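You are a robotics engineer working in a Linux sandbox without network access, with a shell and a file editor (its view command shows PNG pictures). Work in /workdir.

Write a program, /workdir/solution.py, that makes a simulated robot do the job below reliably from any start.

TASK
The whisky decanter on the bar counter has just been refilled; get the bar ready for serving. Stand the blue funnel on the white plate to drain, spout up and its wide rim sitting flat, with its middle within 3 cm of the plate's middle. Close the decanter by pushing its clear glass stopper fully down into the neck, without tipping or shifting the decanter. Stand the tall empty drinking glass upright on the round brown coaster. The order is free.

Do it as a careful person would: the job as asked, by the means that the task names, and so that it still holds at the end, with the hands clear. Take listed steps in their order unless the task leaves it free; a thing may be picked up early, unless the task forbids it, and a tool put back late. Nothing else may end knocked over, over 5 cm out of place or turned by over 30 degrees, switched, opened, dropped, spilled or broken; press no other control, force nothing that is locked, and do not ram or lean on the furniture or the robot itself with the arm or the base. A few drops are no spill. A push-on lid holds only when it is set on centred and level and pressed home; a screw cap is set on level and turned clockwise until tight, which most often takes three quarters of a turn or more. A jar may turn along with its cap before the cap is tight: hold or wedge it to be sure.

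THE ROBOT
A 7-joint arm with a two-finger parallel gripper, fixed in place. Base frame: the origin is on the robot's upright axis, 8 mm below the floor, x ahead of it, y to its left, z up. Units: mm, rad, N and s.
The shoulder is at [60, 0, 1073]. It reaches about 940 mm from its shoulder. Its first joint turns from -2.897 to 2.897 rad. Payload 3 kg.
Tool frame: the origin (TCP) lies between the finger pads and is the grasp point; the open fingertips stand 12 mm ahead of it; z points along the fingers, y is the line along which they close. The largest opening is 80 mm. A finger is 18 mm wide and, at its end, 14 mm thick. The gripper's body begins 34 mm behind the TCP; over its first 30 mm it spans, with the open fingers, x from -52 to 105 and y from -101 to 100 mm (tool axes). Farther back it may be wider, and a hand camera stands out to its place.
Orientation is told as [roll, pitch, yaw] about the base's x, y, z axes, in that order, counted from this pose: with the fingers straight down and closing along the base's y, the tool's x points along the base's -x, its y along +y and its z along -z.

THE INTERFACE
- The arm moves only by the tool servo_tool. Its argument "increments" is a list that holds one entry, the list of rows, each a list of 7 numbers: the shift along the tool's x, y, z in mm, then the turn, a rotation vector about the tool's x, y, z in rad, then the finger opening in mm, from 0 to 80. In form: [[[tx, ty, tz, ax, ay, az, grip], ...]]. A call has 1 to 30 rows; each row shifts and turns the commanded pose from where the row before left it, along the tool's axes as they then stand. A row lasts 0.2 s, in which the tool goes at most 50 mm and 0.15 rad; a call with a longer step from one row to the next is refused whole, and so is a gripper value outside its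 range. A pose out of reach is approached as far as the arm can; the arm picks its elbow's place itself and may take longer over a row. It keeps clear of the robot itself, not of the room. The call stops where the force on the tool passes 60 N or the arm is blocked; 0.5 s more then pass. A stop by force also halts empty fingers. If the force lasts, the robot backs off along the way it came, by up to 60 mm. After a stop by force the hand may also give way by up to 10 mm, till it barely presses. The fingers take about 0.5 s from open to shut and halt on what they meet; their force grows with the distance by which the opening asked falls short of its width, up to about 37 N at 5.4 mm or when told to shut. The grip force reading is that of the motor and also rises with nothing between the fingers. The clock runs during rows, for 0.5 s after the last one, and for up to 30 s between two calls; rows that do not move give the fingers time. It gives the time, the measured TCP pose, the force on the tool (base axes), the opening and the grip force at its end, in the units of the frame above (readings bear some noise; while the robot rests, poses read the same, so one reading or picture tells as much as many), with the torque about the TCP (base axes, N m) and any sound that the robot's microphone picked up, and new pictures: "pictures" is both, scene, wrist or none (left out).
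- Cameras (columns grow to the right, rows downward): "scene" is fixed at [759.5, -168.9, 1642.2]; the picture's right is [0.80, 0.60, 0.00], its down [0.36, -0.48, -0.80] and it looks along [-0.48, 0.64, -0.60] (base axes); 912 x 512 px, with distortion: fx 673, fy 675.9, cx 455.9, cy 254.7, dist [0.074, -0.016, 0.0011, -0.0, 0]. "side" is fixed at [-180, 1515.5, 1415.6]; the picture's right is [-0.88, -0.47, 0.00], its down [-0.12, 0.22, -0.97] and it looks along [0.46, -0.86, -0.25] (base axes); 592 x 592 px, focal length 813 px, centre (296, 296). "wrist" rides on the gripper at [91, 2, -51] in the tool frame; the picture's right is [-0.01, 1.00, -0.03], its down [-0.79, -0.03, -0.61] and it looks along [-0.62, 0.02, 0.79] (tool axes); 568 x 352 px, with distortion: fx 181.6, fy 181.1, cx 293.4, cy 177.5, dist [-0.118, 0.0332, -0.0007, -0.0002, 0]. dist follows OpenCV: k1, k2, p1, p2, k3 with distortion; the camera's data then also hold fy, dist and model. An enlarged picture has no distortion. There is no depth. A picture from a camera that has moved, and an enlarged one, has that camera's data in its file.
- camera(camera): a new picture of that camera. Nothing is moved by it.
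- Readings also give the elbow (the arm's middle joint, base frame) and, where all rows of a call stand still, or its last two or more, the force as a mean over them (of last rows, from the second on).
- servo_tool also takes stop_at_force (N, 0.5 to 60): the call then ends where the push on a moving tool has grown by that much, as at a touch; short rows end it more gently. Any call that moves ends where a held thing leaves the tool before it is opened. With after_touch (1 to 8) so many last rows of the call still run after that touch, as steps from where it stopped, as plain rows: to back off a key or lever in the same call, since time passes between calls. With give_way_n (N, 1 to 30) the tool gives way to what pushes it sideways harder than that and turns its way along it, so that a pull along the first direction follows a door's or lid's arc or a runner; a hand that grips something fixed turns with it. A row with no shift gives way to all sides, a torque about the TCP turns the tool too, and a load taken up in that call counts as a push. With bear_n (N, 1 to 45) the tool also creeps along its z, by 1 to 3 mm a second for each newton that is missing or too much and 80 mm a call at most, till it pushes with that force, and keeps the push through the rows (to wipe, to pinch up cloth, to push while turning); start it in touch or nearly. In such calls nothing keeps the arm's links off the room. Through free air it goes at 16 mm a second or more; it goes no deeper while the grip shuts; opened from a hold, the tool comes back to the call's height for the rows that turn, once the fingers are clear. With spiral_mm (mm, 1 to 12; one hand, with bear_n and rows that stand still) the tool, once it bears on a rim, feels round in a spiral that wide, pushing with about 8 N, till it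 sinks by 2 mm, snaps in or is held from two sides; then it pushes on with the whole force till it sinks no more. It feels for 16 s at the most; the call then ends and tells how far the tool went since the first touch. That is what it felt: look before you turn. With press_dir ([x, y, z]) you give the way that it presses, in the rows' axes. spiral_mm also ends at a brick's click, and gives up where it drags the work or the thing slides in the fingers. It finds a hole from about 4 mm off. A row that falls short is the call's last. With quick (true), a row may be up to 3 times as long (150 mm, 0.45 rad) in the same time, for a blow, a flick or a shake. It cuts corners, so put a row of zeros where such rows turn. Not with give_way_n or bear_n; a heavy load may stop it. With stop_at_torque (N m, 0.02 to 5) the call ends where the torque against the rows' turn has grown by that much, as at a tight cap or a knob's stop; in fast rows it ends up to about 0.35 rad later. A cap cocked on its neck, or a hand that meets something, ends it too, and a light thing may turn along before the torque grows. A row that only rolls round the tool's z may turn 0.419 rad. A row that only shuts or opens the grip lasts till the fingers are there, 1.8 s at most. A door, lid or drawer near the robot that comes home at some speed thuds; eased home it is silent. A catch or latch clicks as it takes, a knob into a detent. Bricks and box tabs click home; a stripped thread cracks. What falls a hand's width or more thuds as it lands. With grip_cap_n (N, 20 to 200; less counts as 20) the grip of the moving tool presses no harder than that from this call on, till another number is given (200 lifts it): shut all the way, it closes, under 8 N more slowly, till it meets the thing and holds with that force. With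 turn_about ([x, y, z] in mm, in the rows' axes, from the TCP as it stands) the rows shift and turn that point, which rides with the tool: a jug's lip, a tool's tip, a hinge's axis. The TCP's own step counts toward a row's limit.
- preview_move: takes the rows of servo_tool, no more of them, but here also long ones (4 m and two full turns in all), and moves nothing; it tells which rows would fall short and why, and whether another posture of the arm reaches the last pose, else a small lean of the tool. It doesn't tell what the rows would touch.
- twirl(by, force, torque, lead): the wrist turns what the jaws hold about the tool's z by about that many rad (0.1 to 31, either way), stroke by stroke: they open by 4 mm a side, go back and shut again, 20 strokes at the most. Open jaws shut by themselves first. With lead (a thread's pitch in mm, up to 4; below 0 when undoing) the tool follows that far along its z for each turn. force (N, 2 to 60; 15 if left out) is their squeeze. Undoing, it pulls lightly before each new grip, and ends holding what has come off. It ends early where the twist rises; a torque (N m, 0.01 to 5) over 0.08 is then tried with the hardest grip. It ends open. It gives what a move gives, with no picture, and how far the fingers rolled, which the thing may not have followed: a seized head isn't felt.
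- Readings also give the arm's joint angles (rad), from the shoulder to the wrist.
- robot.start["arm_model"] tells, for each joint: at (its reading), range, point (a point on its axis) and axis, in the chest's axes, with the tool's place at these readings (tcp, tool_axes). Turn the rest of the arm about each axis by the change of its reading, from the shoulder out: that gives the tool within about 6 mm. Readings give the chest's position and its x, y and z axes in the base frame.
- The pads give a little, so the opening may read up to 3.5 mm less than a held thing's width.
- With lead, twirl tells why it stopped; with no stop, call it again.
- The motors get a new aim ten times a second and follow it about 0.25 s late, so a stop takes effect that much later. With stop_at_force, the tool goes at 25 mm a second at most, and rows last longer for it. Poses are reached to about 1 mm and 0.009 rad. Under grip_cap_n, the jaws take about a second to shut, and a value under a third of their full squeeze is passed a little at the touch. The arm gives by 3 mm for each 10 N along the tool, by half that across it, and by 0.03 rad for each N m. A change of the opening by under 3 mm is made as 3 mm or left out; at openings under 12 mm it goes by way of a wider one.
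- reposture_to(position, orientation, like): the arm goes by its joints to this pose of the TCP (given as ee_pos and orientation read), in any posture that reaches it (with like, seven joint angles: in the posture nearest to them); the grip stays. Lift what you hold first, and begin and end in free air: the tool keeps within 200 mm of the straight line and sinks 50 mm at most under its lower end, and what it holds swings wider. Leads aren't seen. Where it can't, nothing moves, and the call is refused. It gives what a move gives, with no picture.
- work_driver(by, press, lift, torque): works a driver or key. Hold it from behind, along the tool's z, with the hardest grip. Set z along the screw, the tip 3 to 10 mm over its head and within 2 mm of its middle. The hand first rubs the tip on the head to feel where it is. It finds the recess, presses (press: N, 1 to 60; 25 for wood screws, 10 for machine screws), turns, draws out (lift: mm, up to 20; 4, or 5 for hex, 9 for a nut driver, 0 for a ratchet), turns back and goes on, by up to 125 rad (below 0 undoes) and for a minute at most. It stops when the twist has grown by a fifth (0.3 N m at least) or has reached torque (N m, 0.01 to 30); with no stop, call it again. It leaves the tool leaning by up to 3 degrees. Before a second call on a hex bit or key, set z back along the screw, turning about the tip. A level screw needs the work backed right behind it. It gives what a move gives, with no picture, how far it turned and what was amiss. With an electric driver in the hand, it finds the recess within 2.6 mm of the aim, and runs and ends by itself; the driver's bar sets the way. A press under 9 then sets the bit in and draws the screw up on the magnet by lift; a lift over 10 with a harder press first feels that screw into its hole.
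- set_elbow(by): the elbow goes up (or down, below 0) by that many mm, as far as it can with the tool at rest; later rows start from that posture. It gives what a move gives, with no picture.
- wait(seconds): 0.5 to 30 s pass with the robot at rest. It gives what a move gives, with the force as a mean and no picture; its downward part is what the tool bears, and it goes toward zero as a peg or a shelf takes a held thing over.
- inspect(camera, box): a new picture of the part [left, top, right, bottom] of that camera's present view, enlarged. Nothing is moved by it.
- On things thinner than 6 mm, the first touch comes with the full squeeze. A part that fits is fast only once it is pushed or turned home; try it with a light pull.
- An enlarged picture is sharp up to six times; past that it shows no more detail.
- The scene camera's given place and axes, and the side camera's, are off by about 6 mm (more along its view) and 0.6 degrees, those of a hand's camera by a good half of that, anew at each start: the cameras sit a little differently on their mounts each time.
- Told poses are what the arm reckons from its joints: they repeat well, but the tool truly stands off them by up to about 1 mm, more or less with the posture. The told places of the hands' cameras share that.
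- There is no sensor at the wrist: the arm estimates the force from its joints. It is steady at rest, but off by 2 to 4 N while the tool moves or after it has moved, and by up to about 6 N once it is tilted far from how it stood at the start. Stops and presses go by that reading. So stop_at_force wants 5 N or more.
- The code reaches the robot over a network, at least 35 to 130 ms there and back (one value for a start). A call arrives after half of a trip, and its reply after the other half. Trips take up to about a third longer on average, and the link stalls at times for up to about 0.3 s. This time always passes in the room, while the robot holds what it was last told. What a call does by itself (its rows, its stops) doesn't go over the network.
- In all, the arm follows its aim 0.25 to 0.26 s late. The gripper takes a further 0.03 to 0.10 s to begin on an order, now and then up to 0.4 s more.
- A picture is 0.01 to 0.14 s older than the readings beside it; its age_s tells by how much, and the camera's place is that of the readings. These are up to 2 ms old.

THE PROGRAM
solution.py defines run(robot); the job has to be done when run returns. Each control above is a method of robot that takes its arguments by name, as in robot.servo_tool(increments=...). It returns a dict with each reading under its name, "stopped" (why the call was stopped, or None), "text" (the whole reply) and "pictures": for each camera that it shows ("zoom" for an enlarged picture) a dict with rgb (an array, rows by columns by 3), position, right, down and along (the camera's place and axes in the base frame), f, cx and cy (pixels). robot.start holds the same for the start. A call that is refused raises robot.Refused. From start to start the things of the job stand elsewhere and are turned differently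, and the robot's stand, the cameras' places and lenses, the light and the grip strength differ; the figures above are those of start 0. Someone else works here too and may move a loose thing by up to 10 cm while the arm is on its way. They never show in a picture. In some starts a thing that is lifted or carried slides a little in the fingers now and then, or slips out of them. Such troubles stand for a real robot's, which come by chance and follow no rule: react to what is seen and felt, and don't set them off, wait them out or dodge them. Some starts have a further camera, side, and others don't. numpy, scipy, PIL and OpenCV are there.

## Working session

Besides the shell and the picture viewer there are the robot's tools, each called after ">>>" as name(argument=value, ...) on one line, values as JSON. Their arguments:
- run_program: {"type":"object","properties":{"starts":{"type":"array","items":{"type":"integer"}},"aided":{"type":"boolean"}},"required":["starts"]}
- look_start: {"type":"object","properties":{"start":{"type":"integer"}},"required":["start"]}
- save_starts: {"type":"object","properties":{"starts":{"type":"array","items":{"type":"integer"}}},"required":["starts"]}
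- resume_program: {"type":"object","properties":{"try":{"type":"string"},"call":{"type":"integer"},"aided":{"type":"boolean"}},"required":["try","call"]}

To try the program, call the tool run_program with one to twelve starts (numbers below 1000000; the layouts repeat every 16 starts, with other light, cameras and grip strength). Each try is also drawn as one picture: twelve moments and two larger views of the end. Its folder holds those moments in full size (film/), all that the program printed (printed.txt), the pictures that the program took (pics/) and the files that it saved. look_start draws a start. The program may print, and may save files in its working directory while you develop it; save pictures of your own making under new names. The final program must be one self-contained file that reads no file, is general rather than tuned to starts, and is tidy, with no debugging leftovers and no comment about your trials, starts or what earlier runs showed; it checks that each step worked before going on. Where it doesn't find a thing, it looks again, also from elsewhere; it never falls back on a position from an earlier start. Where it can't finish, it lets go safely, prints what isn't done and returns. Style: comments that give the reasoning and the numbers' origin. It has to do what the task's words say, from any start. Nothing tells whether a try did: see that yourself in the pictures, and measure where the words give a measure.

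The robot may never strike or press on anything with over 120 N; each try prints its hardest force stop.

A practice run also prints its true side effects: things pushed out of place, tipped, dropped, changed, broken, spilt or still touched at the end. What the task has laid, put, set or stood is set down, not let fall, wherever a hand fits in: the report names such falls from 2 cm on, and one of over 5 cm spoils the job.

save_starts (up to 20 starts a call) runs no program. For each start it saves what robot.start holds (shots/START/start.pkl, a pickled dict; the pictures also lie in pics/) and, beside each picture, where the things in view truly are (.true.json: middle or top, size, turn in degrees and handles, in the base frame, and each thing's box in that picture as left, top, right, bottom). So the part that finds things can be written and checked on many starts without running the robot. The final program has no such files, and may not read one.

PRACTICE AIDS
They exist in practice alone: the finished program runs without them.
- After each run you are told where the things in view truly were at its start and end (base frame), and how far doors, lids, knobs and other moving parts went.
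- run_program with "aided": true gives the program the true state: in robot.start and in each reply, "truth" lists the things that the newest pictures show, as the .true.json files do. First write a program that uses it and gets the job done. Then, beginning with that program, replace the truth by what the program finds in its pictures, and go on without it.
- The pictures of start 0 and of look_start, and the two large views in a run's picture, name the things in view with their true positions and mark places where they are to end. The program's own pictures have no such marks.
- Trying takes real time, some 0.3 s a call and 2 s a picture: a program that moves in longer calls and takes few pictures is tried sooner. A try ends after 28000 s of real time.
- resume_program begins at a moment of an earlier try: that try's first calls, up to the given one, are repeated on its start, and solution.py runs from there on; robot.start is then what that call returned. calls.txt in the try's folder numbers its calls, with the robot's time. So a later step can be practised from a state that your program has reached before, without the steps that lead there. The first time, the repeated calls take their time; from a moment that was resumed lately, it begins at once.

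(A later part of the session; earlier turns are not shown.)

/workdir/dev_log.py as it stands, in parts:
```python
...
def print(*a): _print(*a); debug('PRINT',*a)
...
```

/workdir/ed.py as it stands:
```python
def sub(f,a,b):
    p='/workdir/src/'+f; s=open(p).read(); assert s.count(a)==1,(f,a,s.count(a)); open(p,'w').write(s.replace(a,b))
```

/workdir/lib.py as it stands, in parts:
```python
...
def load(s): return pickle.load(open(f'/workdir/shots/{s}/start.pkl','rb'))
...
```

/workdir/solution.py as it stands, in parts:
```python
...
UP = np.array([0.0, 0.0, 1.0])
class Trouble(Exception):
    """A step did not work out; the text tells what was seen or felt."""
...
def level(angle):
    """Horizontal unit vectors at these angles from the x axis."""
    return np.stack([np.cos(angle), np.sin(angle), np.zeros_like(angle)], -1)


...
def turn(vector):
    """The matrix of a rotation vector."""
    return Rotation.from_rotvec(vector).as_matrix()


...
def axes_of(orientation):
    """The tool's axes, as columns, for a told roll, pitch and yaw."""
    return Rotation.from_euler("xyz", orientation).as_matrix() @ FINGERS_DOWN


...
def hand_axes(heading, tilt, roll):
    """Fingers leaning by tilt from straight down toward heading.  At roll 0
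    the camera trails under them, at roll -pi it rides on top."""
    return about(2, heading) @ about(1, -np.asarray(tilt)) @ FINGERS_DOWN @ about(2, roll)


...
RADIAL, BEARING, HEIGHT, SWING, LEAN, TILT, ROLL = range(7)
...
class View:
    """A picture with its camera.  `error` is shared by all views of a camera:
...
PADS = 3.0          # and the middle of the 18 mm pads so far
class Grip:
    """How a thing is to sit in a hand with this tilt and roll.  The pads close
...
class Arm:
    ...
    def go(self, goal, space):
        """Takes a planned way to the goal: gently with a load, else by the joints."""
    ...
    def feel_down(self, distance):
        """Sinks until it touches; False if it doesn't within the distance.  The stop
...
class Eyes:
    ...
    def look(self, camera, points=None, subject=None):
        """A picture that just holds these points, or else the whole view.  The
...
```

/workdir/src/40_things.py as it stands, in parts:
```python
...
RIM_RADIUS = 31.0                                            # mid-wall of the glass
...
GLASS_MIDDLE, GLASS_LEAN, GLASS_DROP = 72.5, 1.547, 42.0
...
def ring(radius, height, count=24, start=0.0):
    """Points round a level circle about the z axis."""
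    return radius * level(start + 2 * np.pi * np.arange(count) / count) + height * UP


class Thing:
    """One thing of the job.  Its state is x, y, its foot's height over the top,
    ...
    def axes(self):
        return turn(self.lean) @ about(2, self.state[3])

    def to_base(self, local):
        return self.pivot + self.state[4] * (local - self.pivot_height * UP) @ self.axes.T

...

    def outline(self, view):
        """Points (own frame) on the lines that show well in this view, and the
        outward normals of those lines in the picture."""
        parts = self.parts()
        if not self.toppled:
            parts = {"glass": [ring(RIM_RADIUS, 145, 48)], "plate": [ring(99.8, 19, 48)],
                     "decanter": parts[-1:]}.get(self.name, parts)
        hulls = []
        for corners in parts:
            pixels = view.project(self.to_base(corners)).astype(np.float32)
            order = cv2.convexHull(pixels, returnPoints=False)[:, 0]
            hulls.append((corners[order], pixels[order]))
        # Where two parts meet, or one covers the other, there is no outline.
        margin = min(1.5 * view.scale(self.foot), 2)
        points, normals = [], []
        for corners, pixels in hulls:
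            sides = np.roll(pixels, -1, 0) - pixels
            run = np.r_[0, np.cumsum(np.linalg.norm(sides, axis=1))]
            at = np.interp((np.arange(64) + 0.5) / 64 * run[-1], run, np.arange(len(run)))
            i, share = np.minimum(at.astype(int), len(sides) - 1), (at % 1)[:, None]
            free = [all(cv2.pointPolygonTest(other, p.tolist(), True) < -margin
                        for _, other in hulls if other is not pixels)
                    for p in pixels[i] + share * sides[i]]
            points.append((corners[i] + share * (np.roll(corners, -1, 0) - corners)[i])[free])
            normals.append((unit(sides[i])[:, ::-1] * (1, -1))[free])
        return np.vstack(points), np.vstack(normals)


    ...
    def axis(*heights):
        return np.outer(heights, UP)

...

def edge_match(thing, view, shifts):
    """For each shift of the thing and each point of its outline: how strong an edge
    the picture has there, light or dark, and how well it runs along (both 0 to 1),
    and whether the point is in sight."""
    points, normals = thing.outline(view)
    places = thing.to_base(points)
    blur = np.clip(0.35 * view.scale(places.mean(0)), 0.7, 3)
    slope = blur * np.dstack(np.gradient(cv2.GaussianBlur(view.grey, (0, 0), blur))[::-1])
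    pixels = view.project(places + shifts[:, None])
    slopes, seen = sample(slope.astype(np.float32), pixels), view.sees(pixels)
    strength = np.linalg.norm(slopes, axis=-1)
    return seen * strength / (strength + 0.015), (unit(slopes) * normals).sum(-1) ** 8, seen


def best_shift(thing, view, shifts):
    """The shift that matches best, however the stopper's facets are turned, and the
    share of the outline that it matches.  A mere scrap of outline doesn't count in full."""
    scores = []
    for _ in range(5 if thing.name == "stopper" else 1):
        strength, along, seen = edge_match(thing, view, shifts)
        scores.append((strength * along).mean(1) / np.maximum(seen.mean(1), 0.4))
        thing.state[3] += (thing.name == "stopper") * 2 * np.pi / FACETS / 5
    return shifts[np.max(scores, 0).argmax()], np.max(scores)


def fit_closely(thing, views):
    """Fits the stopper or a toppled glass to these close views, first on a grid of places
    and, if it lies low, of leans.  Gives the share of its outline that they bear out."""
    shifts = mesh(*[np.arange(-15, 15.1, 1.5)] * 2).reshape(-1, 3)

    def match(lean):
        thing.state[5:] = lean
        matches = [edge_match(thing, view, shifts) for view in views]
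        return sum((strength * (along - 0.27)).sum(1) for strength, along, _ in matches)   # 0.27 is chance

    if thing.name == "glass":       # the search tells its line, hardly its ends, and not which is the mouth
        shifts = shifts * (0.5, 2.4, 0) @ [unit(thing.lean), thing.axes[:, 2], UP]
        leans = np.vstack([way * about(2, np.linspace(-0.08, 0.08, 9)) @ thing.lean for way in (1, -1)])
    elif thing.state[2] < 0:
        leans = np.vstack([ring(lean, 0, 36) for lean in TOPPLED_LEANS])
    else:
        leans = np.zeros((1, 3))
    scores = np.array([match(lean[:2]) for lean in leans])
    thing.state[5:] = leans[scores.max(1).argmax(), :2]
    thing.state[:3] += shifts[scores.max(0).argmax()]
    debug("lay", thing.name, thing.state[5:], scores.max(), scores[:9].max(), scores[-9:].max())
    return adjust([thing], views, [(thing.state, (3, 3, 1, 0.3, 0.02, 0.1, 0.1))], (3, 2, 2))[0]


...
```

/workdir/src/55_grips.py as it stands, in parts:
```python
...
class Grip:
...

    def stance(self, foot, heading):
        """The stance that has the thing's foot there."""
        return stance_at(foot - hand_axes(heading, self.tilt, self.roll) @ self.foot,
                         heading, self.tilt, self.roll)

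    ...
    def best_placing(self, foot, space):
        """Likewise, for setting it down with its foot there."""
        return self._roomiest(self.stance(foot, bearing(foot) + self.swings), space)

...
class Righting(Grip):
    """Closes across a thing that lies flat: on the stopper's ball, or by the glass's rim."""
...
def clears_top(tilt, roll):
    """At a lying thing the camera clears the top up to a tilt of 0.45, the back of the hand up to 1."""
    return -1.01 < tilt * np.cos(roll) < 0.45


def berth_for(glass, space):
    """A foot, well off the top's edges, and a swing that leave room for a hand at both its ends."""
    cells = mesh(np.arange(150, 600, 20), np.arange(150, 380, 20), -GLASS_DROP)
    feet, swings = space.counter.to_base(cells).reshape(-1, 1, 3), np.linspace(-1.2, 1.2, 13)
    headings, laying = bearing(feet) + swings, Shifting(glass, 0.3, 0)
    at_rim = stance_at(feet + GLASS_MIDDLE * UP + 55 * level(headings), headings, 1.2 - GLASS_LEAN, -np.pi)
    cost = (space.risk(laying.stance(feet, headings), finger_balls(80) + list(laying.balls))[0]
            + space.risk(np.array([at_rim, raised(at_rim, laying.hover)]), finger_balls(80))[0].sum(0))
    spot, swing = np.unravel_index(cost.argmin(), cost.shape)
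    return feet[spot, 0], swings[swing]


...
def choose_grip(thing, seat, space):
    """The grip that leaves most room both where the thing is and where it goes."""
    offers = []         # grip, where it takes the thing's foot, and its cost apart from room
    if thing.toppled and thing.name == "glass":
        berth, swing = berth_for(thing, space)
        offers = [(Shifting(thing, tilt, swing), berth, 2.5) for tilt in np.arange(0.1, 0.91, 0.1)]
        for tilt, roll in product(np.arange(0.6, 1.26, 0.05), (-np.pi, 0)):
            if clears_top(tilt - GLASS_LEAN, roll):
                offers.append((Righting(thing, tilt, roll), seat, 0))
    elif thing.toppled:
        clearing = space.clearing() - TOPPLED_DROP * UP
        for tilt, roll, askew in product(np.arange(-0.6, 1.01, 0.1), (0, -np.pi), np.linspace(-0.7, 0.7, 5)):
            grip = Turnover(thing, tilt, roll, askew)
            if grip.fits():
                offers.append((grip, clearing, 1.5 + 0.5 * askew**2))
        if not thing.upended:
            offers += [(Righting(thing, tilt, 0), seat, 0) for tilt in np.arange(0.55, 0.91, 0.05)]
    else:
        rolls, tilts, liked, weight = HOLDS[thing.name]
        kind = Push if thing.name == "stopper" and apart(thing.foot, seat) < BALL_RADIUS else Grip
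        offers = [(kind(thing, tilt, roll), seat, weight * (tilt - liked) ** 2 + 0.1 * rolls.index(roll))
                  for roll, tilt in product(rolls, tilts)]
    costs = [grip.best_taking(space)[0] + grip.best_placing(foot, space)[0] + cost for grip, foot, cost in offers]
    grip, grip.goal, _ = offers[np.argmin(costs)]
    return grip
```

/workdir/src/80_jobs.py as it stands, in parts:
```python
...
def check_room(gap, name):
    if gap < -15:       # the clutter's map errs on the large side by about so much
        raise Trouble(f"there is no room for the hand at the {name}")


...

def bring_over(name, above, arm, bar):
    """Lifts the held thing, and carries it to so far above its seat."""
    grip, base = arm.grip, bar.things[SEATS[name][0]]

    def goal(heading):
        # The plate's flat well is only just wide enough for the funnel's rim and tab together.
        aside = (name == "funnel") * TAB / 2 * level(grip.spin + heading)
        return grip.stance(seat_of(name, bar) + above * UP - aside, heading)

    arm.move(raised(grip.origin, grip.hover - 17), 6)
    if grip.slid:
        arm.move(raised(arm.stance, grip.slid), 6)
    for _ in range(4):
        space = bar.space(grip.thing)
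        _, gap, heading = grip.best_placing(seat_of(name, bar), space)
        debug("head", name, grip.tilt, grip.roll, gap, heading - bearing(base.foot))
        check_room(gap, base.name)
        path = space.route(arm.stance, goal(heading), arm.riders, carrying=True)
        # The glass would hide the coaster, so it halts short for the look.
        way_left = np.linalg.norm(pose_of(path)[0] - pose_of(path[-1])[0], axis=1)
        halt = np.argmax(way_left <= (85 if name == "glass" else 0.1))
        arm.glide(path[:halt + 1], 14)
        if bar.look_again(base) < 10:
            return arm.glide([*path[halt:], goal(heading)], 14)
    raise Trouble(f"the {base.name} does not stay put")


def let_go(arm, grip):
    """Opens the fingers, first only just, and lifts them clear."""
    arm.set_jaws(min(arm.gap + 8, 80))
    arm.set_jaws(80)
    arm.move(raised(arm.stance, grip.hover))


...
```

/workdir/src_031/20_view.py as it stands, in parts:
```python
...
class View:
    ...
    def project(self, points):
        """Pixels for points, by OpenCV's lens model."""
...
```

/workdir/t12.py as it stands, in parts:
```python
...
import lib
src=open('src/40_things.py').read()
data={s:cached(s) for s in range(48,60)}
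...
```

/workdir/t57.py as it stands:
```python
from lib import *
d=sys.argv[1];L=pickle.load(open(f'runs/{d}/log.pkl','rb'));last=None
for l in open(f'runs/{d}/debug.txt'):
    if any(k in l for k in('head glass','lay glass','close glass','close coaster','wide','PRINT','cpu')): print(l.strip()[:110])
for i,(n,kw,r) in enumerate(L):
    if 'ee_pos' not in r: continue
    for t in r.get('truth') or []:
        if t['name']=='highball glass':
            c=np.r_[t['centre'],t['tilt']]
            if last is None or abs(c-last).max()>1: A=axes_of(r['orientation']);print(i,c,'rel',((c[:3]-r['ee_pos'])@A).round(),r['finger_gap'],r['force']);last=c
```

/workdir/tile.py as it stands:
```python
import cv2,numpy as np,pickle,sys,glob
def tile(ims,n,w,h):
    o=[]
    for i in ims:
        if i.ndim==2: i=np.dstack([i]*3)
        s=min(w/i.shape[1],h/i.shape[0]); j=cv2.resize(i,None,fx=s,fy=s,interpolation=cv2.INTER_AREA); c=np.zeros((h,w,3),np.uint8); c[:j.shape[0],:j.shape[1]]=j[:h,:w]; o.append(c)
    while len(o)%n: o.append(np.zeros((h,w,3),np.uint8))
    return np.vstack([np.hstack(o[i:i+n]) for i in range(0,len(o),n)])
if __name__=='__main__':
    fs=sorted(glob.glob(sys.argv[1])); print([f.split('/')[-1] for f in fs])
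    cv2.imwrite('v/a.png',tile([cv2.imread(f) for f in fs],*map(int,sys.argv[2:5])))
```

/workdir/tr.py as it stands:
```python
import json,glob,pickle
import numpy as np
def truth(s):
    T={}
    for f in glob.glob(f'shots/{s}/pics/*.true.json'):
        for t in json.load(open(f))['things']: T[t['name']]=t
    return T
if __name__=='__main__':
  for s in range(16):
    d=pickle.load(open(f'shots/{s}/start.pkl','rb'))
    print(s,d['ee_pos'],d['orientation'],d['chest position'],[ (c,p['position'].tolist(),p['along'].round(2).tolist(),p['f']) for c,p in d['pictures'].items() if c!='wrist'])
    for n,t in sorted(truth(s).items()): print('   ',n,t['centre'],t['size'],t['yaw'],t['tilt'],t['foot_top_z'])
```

>>> resume_program(try="046_start228", call=163, aided=true)

```text
start 228: the program ran to its end; ended at 361 s after 2 calls; force stops 0; side effects: tall glass is still touched; stored wine is still touched; picture: runs/049_start228/film.png
truly, at the start (base frame, mm): funnel middle [341.0, 499.0, 973.0], turned -25.0 degrees; side plate middle [172.0, 657.0, 921.0], turned -24.0 degrees; crystal decanter middle [450.0, 246.0, 1014.0], turned -34.0 degrees; highball glass middle [446.0, 611.0, 983.0], turned -48.0 degrees; coaster middle [314.0, 882.0, 914.0], turned -92.0 degrees
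truly, at the end (base frame, mm): funnel middle [173.0, 660.0, 979.0], turned 1.0 degrees; side plate middle [172.0, 657.0, 921.0], turned -24.0 degrees; crystal decanter middle [446.0, 244.0, 1014.0], turned -33.0 degrees; highball glass middle [314.0, 885.0, 1019.0], turned -41.0 degrees; coaster middle [314.0, 882.0, 914.0], turned -92.0 degrees; wine bottle middle [395.0, 736.0, 1061.0], turned -137.0 degrees
truly, parts that move: left bar cabinet drawer slides from 0 (shut) to 408 (open) mm: 0 at the start, 0 to 0 on the way, 0 at the end
{'name': 'highball glass', 'centre': [314.0, 885.0, 1019.0], 'size': [66.0, 63.0, 145.0], 'yaw': -41.0, 'tilt': 1, 'foot_top_z': [946.0, 1092.0]}
[311.5, 878.4, 1078.6] [-0.012, -0.894, 1.457]
```

>>> resume_program(try="046_start48", call=174, aided=true)

```text
start 48: the simulator could not run this start; take another
```

>>> resume_program(try="046_start60", call=203, aided=true)

```text
start 60: the program ran to its end; ended at 429 s after 2 calls; force stops 0; side effects: tall glass is still touched; picture: runs/051_start60/film.png
truly, at the start (base frame, mm): funnel middle [514.0, 135.0, 985.0], turned 114.0 degrees; side plate middle [587.0, 384.0, 933.0], turned -146.0 degrees; crystal decanter middle [533.0, -53.0, 1027.0], turned 65.0 degrees; highball glass middle [740.0, 183.0, 996.0], turned 86.0 degrees; coaster middle [864.0, 290.0, 926.0], turned -170.0 degrees
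truly, at the end (base frame, mm): funnel middle [587.0, 384.0, 992.0], turned 149.0 degrees; side plate middle [587.0, 384.0, 933.0], turned -146.0 degrees; crystal decanter middle [533.0, -53.0, 1027.0], turned 65.0 degrees; highball glass middle [862.0, 290.0, 1033.0], turned 96.0 degrees; coaster middle [864.0, 290.0, 926.0], turned -170.0 degrees; tomato juice bottle middle [904.0, 65.0, 1011.0], turned -23.0 degrees; wine cork middle [871.0, -12.0, 945.0], turned -90.0 degrees; whisky tumbler middle [783.0, 313.0, 1460.0], turned -80.0 degrees; left bar cabinet drawer middle [654.0, 186.0, 782.0], slid to 0.0 (shut 0.0, open 408.0); olives jar middle [734.0, -105.0, 979.0], turned -110.0 degrees
truly, parts that move: left bar cabinet drawer slides from 0 (shut) to 408 (open) mm: 0 at the start, 0 to 0 on the way, 0 at the end
{'name': 'highball glass', 'centre': [862.0, 290.0, 1033.0], 'size': [66.0, 63.0, 145.0], 'yaw': 96.0, 'tilt': 0, 'foot_top_z': [960.0, 1106.0]}
[858.5, 287.1, 1089.9] [-0.012, 1.199, -2.728]
```

```bash
cd /workdir && cp final_031.py solution.py; ls runs | tail -8; cat lib.py | head -30; cat ed.py; ls runs/0{47,48,49,51}_*/held.pkl
```

```text
046_start51
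046_start55
046_start57
046_start60
047_start51
048_start60
049_start228
051_start60
import glob,pickle,time,sys
for f in sorted(glob.glob('/workdir/src/[0-9]*.py')): exec(compile(open(f).read(),f,'exec'))
from tile import tile
from tr import truth
np.set_printoptions(precision=2,suppress=True,linewidth=200)
def load(s): return pickle.load(open(f'/workdir/shots/{s}/start.pkl','rb'))
def load_run(d):
    """log with pictures put back; entries (name, kwargs, reply, last reading)"""
    L=pickle.load(open(d+'/log.pkl','rb')); files={}
    for f in sorted(glob.glob(d+'/pics/*.png')): files.setdefault(f.split('_')[-1][:-4],[]).append(f)
    out=[];rd=None
    for n,kw,r in L:
        if 'joint angles' in r: rd=r
        for c,p in r['pictures'].items(): p['rgb']=cv2.imread(files[c].pop(0))[...,::-1].copy()
        out.append((n,kw,r,rd))
    return out
def views_of(L,err=None):
    err=err or {c:np.zeros(6) for c in('wrist','scene','side')};V=[]
    for i,(n,kw,r,rd) in enumerate(L):
        for c,p in r['pictures'].items():
            cam=kw.get('camera',c);v=View(cam,p,rd,err[cam]);v.zoomed=c=='zoom';v.call=i;v.reading=rd;v.truth=r.get('truth');V.append(v)
    return V,err
def run_truth(L):
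    T={}
    for n,kw,r,rd in L:
        for t in r.get('truth') or []: T[t['name']]=t
    return T
NAMES={'funnel':'funnel','plate':'side plate','decanter':'crystal decanter','glass':'highball glass','coaster':'coaster','stopper':'decanter stopper'}
def cached(s,run='007'):
    err,cs,ts=pickle.load(open(f'/workdir/cache/{s}.pkl','rb'))
def sub(f,a,b):
    p='/workdir/src/'+f; s=open(p).read(); assert s.count(a)==1,(f,a,s.count(a)); open(p,'w').write(s.replace(a,b))
runs/047_start51/held.pkl
runs/048_start60/held.pkl
runs/049_start228/held.pkl
runs/051_start60/held.pkl
```

```bash
cd /workdir && cmp solution.py final_031.py; rm -rf src_046; cp -r src src_046; grep -n "def measure_swing\|def swing" src/*; python3 - <<'E'
from ed import sub
sub('40_things.py','''    def outline(self, view):
        """Points (own frame) on the lines that show well in this view, and the
        outward normals of those lines in the picture."""
        parts = self.parts()
        if not self.toppled:
            parts = {"glass": [ring(RIM_RADIUS, 145, 48)], "plate": [ring(99.8, 19, 48)],
                     "decanter": parts[-1:]}.get(self.name, parts)
''','''    def outline(self, view, part=None):
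        """Points (own frame) on the lines that show well in this view, or else round
        the given part, and the outward normals of those lines in the picture."""
        parts = self.parts() if part is None else [part]
        if part is None and not self.toppled:
            parts = {"glass": [ring(RIM_RADIUS, 145, 48)], "plate": [ring(99.8, 19, 48)],
                     "decanter": parts[-1:]}.get(self.name, parts)
''')
sub('40_things.py','def edge_match(thing, view, shifts):','def edge_match(thing, view, shifts, part=None):')
sub('40_things.py','''    points, normals = thing.outline(view)
    places = thing.to_base(points)
    blur =''','''    points, normals = thing.outline(view, part)
    places = thing.to_base(points)
    blur =''')
sub('40_things.py','''def fit_closely(thing, views):''','''def best_swing(glass, view, pads, axis):
    """The angle about an axis through the pads by which the held glass hangs off plumb.  Its
    walls, rim and base are matched together; it may also have slid or sit a little aside."""
    angles, scores = np.arange(-0.2, 0.8, 0.02), []
    parts = [*glass.parts(), ring(RIM_RADIUS, 145, 48), ring(28.5, 0, 48)]
    for angle in angles:
        swung = Thing("glass", glass.counter, glass.foot)
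        swung.state[:] = *glass.state[:5], *angle * axis[:2]
        swung.state[:3] += (glass.pivot - pads) @ (turn(swung.lean).T - np.eye(3))
        shifts = (np.array(list(product(np.arange(-4, 4.1, 1), np.arange(-1.5, 1.6, 0.5), np.arange(-10, 5.1, 1))))
                  @ [np.cross(axis, swung.axes[:, 2]), axis, swung.axes[:, 2]])
        matches = [edge_match(swung, view, shifts, part) for part in parts]
        scores.append(sum((strength * (along - 0.27)).sum(1) for strength, along, _ in matches).max())
    debug("swing", angles[np.argmax(scores)], np.array(scores).round())
    return angles[np.argmax(scores)]


def fit_closely(thing, views):''')
E
cat > t58.py <<'E'
from lib import *
debug=print
class C: height=0.0
for d in sorted(glob.glob('runs/*/held.pkl')):
    s,a,b=pickle.load(open(d,'rb'))
    T=[t for t in a['truth'] if t['name']=='highball glass'][0]
    tcp,A=np.array(s['ee_pos']),axes_of(s['orientation'])
    z=A[:,2];tilt=np.arccos(-z[2]);h=np.arctan2(z[1],z[0]);roll=0 if A[2,0]<0 else -np.pi
    g=Thing('glass',C,(0,0));G=Grip(g,tilt,roll);g.state[:3]=tcp+A@G.foot
    print(d,'tilt',tilt,roll,'true',np.radians(T['tilt']),g.pivot-T['centre'])
    for p in (a['pictures']['wrist'],b['pictures']['zoom']):
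        v=View('wrist',p,s,np.zeros(6));t=time.time()
        best_swing(g,v,tcp+PADS*z,np.cross(level(h),UP));print(time.time()-t)
E
python3 t58.py
```

```text
runs/047_start51/held.pkl tilt 0.8040077077339723 0 true 0.29670597283903605 [ -5.98 -16.97  -1.42]Traceback (most recent call last):
  File "/workdir/t58.py", line 13, in <module>
    best_swing(g,v,tcp+PADS*z,np.cross(level(h),UP));print(time.time()-t)
    ~~~~~~~~~~^^^^^^^^^^^^^^^^^^^^^^^^^^^^^^^^^^^^^^
  File "/workdir/src/40_things.py", line 377, in best_swing
    debug("swing", angles[np.argmax(scores)], np.array(scores).round())
    ^^^^^
NameError: name 'debug' is not defined
```

```bash
cd /workdir && sed -i 's/^debug=print/import lib;lib.debug=print/' t58.py && python3 t58.py
```

```text
runs/047_start51/held.pkl tilt 0.8040077077339723 0 true 0.29670597283903605 [ -5.98 -16.97  -1.42]
swing 0.29999999999999977 [ 8. 11. 11. 12. 12. 13. 12. 18. 18. 17. 17. 18. 16. 15. 16. 16. 19. 17. 19. 22. 25. 24. 27. 39. 53. 59. 58. 56. 45. 38. 37. 35. 38. 34. 32. 36. 35. 30. 33. 28. 23. 22. 23. 22. 22. 25. 25. 24. 24.
 22.]
1.8912522792816162
swing 0.29999999999999977 [ 6.  9. 11. 11. 10. 11. 12. 16. 17. 16. 18. 18. 16. 14. 15. 17. 18. 18. 19. 25. 27. 27. 29. 42. 52. 64. 63. 57. 46. 41. 40. 33. 39. 30. 29. 36. 34. 31. 31. 25. 24. 23. 25. 22. 24. 23. 27. 24. 24.
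 23.]
1.992863655090332
runs/048_start60/held.pkl tilt 1.1480272203685251 -3.141592653589793 true 0.22689280275926285 [-14.01  -7.21  -1.06]
swing -0.12000000000000005 [49. 55. 55. 51. 57. 56. 45. 42. 42. 43. 43. 46. 48. 52. 54. 53. 55. 55. 53. 50. 51. 55. 55. 49. 47. 42. 40. 40. 41. 40. 38. 39. 39. 40. 37. 41. 39. 34. 33. 31. 26. 24. 23. 18. 17. 17. 18. 19. 18.
 18.]
2.0435009002685547
swing 0.2199999999999998 [48. 55. 53. 51. 53. 55. 43. 41. 43. 43. 45. 43. 47. 53. 57. 54. 57. 57. 55. 54. 56. 58. 54. 50. 47. 45. 43. 41. 40. 41. 41. 41. 40. 40. 39. 42. 41. 38. 36. 34. 27. 26. 22. 21. 21. 21. 21. 21. 20.
 20.]
1.9158546924591064
runs/049_start228/held.pkl tilt 0.8940578410619187 0 true 0.017453292519943295 [-0.75 -0.43  1.82]
swing 0.03999999999999987 [18. 28. 29. 30. 32. 33. 35. 40. 58. 73. 74. 75. 75. 70. 70. 57. 44. 38. 36. 35. 31. 18. 17. 22. 21. 20. 20. 19. 17. 18. 20. 19. 19. 18. 16. 18. 11. 17. 14. 15. 13. 13. 13. 12. 12. 13. 14. 14. 13.
 13.]
2.0405216217041016
swing 0.01999999999999988 [14. 25. 30. 29. 28. 32. 30. 35. 43. 53. 57. 59. 56. 55. 52. 41. 37. 32. 26. 23. 21. 21. 18. 22. 23. 22. 21. 19. 16. 19. 20. 19. 17. 17. 16. 17. 17. 17. 14. 14. 14. 14. 13. 12. 13. 14. 15. 15. 15.
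 15.]
2.0284194946289062
runs/051_start60/held.pkl tilt 1.1990280745534627 -3.141592653589793 true 0.0 [ 2.46  0.42 -0.22]
swing -0.0200000000000001 [30. 30. 26. 27. 30. 31. 36. 42. 53. 59. 59. 57. 48. 38. 33. 31. 31. 32. 31. 28. 27. 27. 28. 28. 28. 30. 30. 30. 30. 34. 35. 35. 34. 31. 30. 31. 33. 33. 35. 34. 24. 22. 21. 18. 17. 15. 16. 15. 14.
 13.]
2.0127854347229004
swing -1.1102230246251565e-16 [26. 25. 23. 24. 26. 26. 31. 37. 44. 49. 49. 46. 39. 34. 30. 29. 28. 29. 27. 24. 24. 28. 27. 25. 26. 26. 26. 27. 27. 29. 30. 30. 28. 27. 26. 27. 29. 30. 33. 28. 21. 19. 18. 15. 12. 13. 13. 14. 12.
 11.]
1.905170202255249
```

```bash
cd /workdir && cat > t59.py <<'E'
from lib import *
class C: height=0.0
o=[]
for d in sorted(glob.glob('runs/*/held.pkl')):
    s,a,b=pickle.load(open(d,'rb'))
    T=[t for t in a['truth'] if t['name']=='highball glass'][0]
    tcp,A=np.array(s['ee_pos']),axes_of(s['orientation'])
    z=A[:,2];h=np.arctan2(z[1],z[0])
    g=Thing('glass',C,(0,0));g.state[:3]=np.array(T['centre'])-72.5*UP;g.state[5:]=np.radians(T['tilt'])*np.cross(level(h),UP)[:2]
    print(d,((tcp+3*z-g.to_base(np.zeros(3)))@g.axes))
    v=View('wrist',a['pictures']['wrist'],s,np.zeros(6));im=cv2.resize(v.rgb,None,fx=2,fy=2)
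    for part in [*g.parts(), ring(RIM_RADIUS, 145, 48), ring(28.5, 0, 48)]:
        for p in v.project(g.to_base(g.outline(v,part)[0]))[::2]: cv2.circle(im,(2*p+.5).round().astype(int),1,(0,255,0),-1)
    o.append(im[:,300:850])
cv2.imwrite('v/held.png',np.hstack(o)[...,::-1])
E
python3 t59.py
```

```text
runs/047_start51/held.pkl [ -1.78  -5.04 130.2 ]
runs/048_start60/held.pkl [ -6.02  -3.05 130.98]
runs/049_start228/held.pkl [ -2.07  -3.28 130.29]
runs/051_start60/held.pkl [ -0.96  -1.74 128.31]
```

View /workdir/v/held.png

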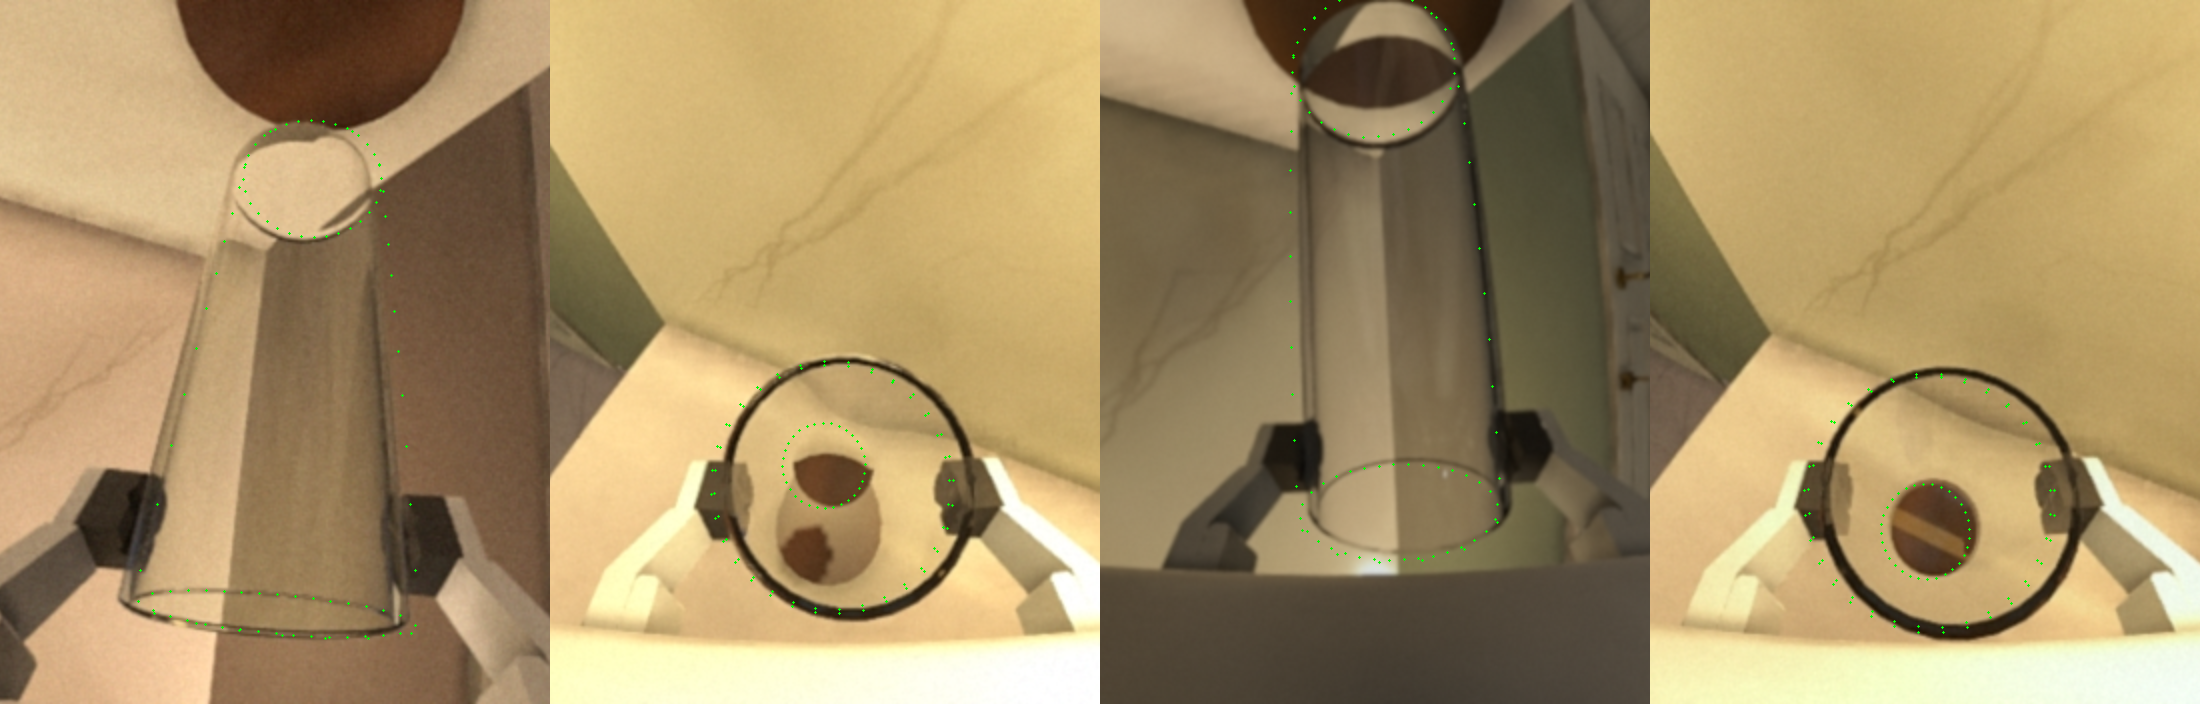

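```bash
cd /workdir && grep -c "def hang_plumb" src/80_jobs.py; python3 - <<'E'
from ed import sub
s=open('/workdir/src/40_things.py').read()
old=s[s.index('def best_swing('):s.index('def fit_closely(')]
sub('40_things.py',old,'''def best_sag(glass, views, pads, axis):
    """The angle about an axis through the pads by which the held glass hangs off plumb.  Its
    walls, rim and base are matched together; it may also have slid or sit a little aside."""
    angles, scores = np.arange(-0.2, 0.8, 0.02), []
    parts = [*glass.parts(), ring(RIM_RADIUS, 145, 48), ring(28.5, 0, 48)]
    play = np.array(list(product(range(-4, 5), range(-2, 3), range(-9, 4, 2))))
    for angle in angles:
        hung = Thing("glass", glass.counter, glass.foot)
        hung.state[:] = *glass.state[:5], *angle * axis[:2]
        hung.state[:3] += (turn(hung.lean) - np.eye(3)) @ (glass.pivot - pads)
        shifts = play @ [np.cross(axis, hung.axes[:, 2]), axis, hung.axes[:, 2]]
        scores.append(sum(evidence(hung, view, shifts, part) for view in views for part in parts).max())
    debug("sag", angles[np.argmax(scores)], np.array(scores).round()[::2])
    return angles[np.argmax(scores)]


''')
sub('40_things.py','''def best_shift(thing, view, shifts):''','''def evidence(thing, view, shifts, part=None):
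    """For each shift, by how much the edges run along the outline better than by chance (0.27)."""
    strength, along, _ = edge_match(thing, view, shifts, part)
    return (strength * (along - 0.27)).sum(1)


def best_shift(thing, view, shifts):''')
sub('40_things.py','''        matches = [edge_match(thing, view, shifts) for view in views]
        return sum((strength * (along - 0.27)).sum(1) for strength, along, _ in matches)   # 0.27 is chance
''','''        return sum(evidence(thing, view, shifts) for view in views)
''')
sub('55_grips.py','''    def stance(self, foot, heading):''','''    def sag(self, by):
        """Notes that the thing has turned about the pads by this angle, toward the fingers' line."""
        change = hand_axes(0, self.tilt, self.roll).T @ hand_axes(0, self.tilt - by, self.roll)
        self.tilt -= by
        self.foot = PADS * UP + (self.foot - PADS * UP) @ change
        self.balls[:, :3] = PADS * UP + (self.balls[:, :3] - PADS * UP) @ change

    def stance(self, foot, heading):''')
sub('55_grips.py','''            if clears_top(tilt - GLASS_LEAN, roll):
                offers.append((Righting(thing, tilt, roll), seat, 0))
''','''            # It may sag in the pads.  That shows best at roll 0, and takes tilt to make up for.
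            if clears_top(tilt - GLASS_LEAN, roll):
                offers.append((Righting(thing, tilt, roll), seat, 0.8 * bool(roll) + 1.25 - tilt))
''')
sub('55_grips.py','berth, 2.5) for tilt','berth, 3.2) for tilt')
sub('55_grips.py','''    """A foot, well off the top's edges, and a swing that leave room for a hand at both its ends."""''',
'''    """Where to lay the glass, and at what swing: well off the top's edges, with room for a hand at either end."""''')
s=open('/workdir/src/70_bar.py').read()
open('/workdir/src/70_bar.py','w').write(s.rstrip()+'''

    def measure_sag(self):
        """Looks by what angle the held glass hangs off plumb."""
        arm, glass = self.arm, self.arm.grip.thing
        around = glass.to_base(np.vstack([ring(90, -10, 8), ring(45, 155, 8)]))
        views = [self.eyes.look(camera, around, glass) for camera in ("wrist", *self.eyes.fixed)]
        across = np.cross(level(arm.stance[BEARING] + arm.stance[SWING]), UP)
        return best_sag(glass, views, arm.tcp + PADS * arm.axes[:, 2], across)


''')
sub('80_jobs.py','''def let_go(arm, grip):''','''def hang_plumb(arm, bar):
    """A glass that was lifted lying may have sagged in the pads; the hand turns back by as much."""
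    grip, foot, space = arm.grip, arm.grip.thing.foot, bar.space(arm.grip.thing)
    for allowed in (0.05, 0.05, 0.11):      # up to 0.2 rad, the pads are still over its base
        angle = bar.measure_sag()
        if abs(angle) < allowed:
            return
        grip.sag(angle)
        _, gap, heading = grip.best_placing(grip.goal, space)
        check_room(gap, "coaster")
        arm.go(grip.stance(foot, heading), space)
    raise Trouble("the glass does not hang plumb")


def let_go(arm, grip):''')
sub('80_jobs.py','''    bring_over(name, above, arm, bar)
    if not arm.feel_down(above + 15):''','''    bring_over(name, above, arm, bar)
    if isinstance(arm.grip, Righting):
        hang_plumb(arm, bar)
    if not arm.feel_down(above + 15):''')
E
sed -i "s/'wide','PRINT'/'wide','sag','PRINT'/" t57.py
sh build.sh && cat dev_lay2.py >> solution.py && python3 -m py_compile solution.py && tail -30 runs/046_start51/solution.py | head -8
```

```text
0
1924 solution.py
def run(robot):
    global _L
    _L=_Logged(robot); t=_time.process_time(); _out.clear()
    np.set_printoptions(precision=1,suppress=True,linewidth=200)
    try: _run(_L)
    finally:
        _pickle.dump(_L.log,open('log.pkl','wb')); debug('cpu',round(_time.process_time()-t)); open('debug.txt','w').write('\n'.join(_out)+'\n')
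```

>>> run_program(starts=[51,60,57,228,48,53], aided=true)

```text
start 51: the program ran to its end; ended at 303 s after 152 calls; force stops 0; side effects: none; picture: runs/052_start51/film.png
truly, at the start (base frame, mm): funnel middle [410.0, 299.0, 976.0], turned -24.0 degrees; side plate middle [237.0, 559.0, 923.0], turned 32.0 degrees; crystal decanter middle [498.0, 171.0, 1017.0], turned -140.0 degrees; highball glass middle [487.0, 546.0, 986.0], turned 135.0 degrees; coaster middle [344.0, 742.0, 917.0], turned -161.0 degrees
truly, at the end (base frame, mm): funnel middle [238.0, 561.0, 982.0], turned 39.0 degrees; side plate middle [237.0, 559.0, 923.0], turned 32.0 degrees; crystal decanter middle [498.0, 171.0, 1017.0], turned -140.0 degrees; highball glass middle [345.0, 742.0, 993.0], turned 170.0 degrees; coaster middle [344.0, 742.0, 917.0], turned -161.0 degrees; whisky tumbler middle [527.0, 588.0, 1451.0], turned -56.0 degrees; decanter stopper middle [498.0, 171.0, 1136.0], turned -64.0 degrees
truly, parts that move: left bar cabinet drawer slides from 0 (shut) to 408 (open) mm: 0 at the start, 0 to 0 on the way, 0 at the end
lay dir 173 [308. 288. -42.]
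prelude: the glass slipped out of the fingers
The bar is ready.

start 60: the program ran to its end; ended at 289 s after 150 calls; force stops 0; side effects: none; picture: runs/052_start60/film.png
truly, at the start (base frame, mm): funnel middle [514.0, 135.0, 985.0], turned 114.0 degrees; side plate middle [587.0, 384.0, 933.0], turned -146.0 degrees; crystal decanter middle [533.0, -53.0, 1027.0], turned 65.0 degrees; highball glass middle [740.0, 183.0, 996.0], turned 86.0 degrees; coaster middle [864.0, 290.0, 926.0], turned -170.0 degrees
truly, at the end (base frame, mm): funnel middle [589.0, 385.0, 992.0], turned 149.0 degrees; side plate middle [587.0, 384.0, 933.0], turned -146.0 degrees; crystal decanter middle [534.0, -53.0, 1027.0], turned 65.0 degrees; highball glass middle [863.0, 291.0, 1003.0], turned 91.0 degrees; coaster middle [864.0, 290.0, 926.0], turned -170.0 degrees; decanter stopper middle [534.0, -53.0, 1146.0], turned -70.0 degrees; whisky tumbler middle [783.0, 313.0, 1460.0], turned -80.0 degrees
truly, parts that move: left bar cabinet drawer slides from 0 (shut) to 408 (open) mm: 0 at the start, 0 to 0 on the way, 0 at the end
lay dir 320 [348. 310. -42.]
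prelude: the glass is no longer where it was
The bar is ready.

start 57: the program ran to its end; ended at 421 s after 208 calls; force stops 0; side effects: none; picture: runs/052_start57/film.png
truly, at the start (base frame, mm): funnel middle [501.0, 88.0, 971.0], turned -162.0 degrees; side plate middle [457.0, 367.0, 919.0], turned 137.0 degrees; crystal decanter middle [635.0, -28.0, 1012.0], turned -170.0 degrees; highball glass middle [698.0, 228.0, 981.0], turned -176.0 degrees; coaster middle [657.0, 557.0, 912.0], turned 17.0 degrees; whisky tumbler middle [788.0, 181.0, 1446.0], turned -49.0 degrees
truly, at the end (base frame, mm): funnel middle [458.0, 369.0, 977.0], turned -130.0 degrees; side plate middle [457.0, 367.0, 919.0], turned 137.0 degrees; crystal decanter middle [636.0, -27.0, 1012.0], turned -170.0 degrees; highball glass middle [661.0, 558.0, 988.0], turned -156.0 degrees; coaster middle [657.0, 557.0, 912.0], turned 17.0 degrees; decanter stopper middle [636.0, -27.0, 1132.0], turned 110.0 degrees
truly, parts that move: left bar cabinet drawer slides from 0 (shut) to 408 (open) mm: 0 at the start, 0 to 0 on the way, 0 at the end; middle bar cabinet drawer slides from 0 (shut) to 334 (open) mm: 0 at the start, 0 to 0 on the way, 0 at the end
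lay dir 352 [319. 293. -42.]
The bar is ready.

start 228: the program ran to its end; ended at 278 s after 148 calls; force stops 0; side effects: none; picture: runs/052_start228/film.png
truly, at the start (base frame, mm): funnel middle [341.0, 499.0, 973.0], turned -25.0 degrees; side plate middle [172.0, 657.0, 921.0], turned -24.0 degrees; crystal decanter middle [450.0, 246.0, 1014.0], turned -34.0 degrees; highball glass middle [446.0, 611.0, 983.0], turned -48.0 degrees; coaster middle [314.0, 882.0, 914.0], turned -92.0 degrees; whisky tumbler middle [357.0, 728.0, 1448.0], turned -34.0 degrees; whisky tumbler middle [440.0, 650.0, 1448.0], turned -49.0 degrees; whisky tumbler middle [275.0, 810.0, 1448.0], turned -51.0 degrees
truly, at the end (base frame, mm): funnel middle [172.0, 661.0, 979.0], turned -1.0 degrees; side plate middle [172.0, 657.0, 921.0], turned -24.0 degrees; crystal decanter middle [449.0, 246.0, 1014.0], turned -34.0 degrees; highball glass middle [312.0, 884.0, 990.0], turned -35.0 degrees; coaster middle [314.0, 882.0, 914.0], turned -92.0 degrees; whisky tumbler middle [357.0, 728.0, 1448.0], turned -34.0 degrees; decanter stopper middle [449.0, 246.0, 1134.0], turned -51.0 degrees; whisky tumbler middle [275.0, 810.0, 1448.0], turned -51.0 degrees; whisky tumbler middle [440.0, 650.0, 1448.0], turned -49.0 degrees
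truly, parts that move: left bar cabinet drawer slides from 0 (shut) to 408 (open) mm: 0 at the start, 0 to 0 on the way, 0 at the end
lay dir 355 [353. 321. -42.]
prelude: the glass is no longer where it was
The bar is ready.

start 48: the program ran to its end; ended at 412 s after 211 calls; force stops 0; side effects: none; picture: runs/052_start48/film.png
truly, at the start (base frame, mm): funnel middle [325.0, 342.0, 985.0], turned -136.0 degrees; side plate middle [244.0, 553.0, 932.0], turned 112.0 degrees; crystal decanter middle [447.0, 209.0, 1026.0], turned -73.0 degrees; highball glass middle [479.0, 551.0, 995.0], turned -47.0 degrees; coaster middle [576.0, 670.0, 926.0], turned 151.0 degrees
truly, at the end (base frame, mm): funnel middle [243.0, 554.0, 991.0], turned -66.0 degrees; side plate middle [244.0, 553.0, 932.0], turned 112.0 degrees; crystal decanter middle [447.0, 210.0, 1026.0], turned -73.0 degrees; highball glass middle [564.0, 668.0, 1002.0], turned -38.0 degrees; coaster middle [576.0, 670.0, 926.0], turned 151.0 degrees; decanter stopper middle [447.0, 210.0, 1145.0], turned 3.0 degrees
truly, parts that move: left bar cabinet drawer slides from 0 (shut) to 408 (open) mm: 0 at the start, 0 to 0 on the way, 0 at the end; middle bar cabinet drawer slides from 0 (shut) to 334 (open) mm: 0 at the start, 0 to 0 on the way, 0 at the end
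lay dir 6 [349. 337. -42.]
The bar is ready.

start 53: the program ran to its end; ended at 307 s after 158 calls; force stops 0; side effects: none; picture: runs/052_start53/film.png
truly, at the start (base frame, mm): funnel middle [429.0, 331.0, 981.0], turned 174.0 degrees; side plate middle [227.0, 430.0, 928.0], turned 41.0 degrees; crystal decanter middle [501.0, 148.0, 1022.0], turned -23.0 degrees; highball glass middle [496.0, 490.0, 991.0], turned 166.0 degrees; coaster middle [326.0, 725.0, 922.0], turned 79.0 degrees; whisky tumbler middle [602.0, 454.0, 1455.0], turned -36.0 degrees; whisky tumbler middle [511.0, 528.0, 1455.0], turned -45.0 degrees; decanter stopper middle [603.0, 324.0, 956.0], turned -39.0 degrees; whisky tumbler middle [422.0, 601.0, 1455.0], turned -30.0 degrees
truly, at the end (base frame, mm): funnel middle [242.0, 435.0, 987.0], turned -162.0 degrees; side plate middle [242.0, 435.0, 928.0], turned 37.0 degrees; crystal decanter middle [500.0, 148.0, 1022.0], turned -23.0 degrees; highball glass middle [328.0, 721.0, 998.0], turned 177.0 degrees; coaster middle [326.0, 727.0, 922.0], turned 79.0 degrees; decanter stopper middle [500.0, 148.0, 1141.0], turned -33.0 degrees; whisky tumbler middle [422.0, 601.0, 1455.0], turned -30.0 degrees; whisky tumbler middle [511.0, 528.0, 1455.0], turned -45.0 degrees
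truly, parts that move: left bar cabinet drawer slides from 0 (shut) to 408 (open) mm: 0 at the start, 0 to 0 on the way, 0 at the end
lay dir 319 [286. 298. -42.]
prelude: the arm fell short: None
The bar is ready.
```

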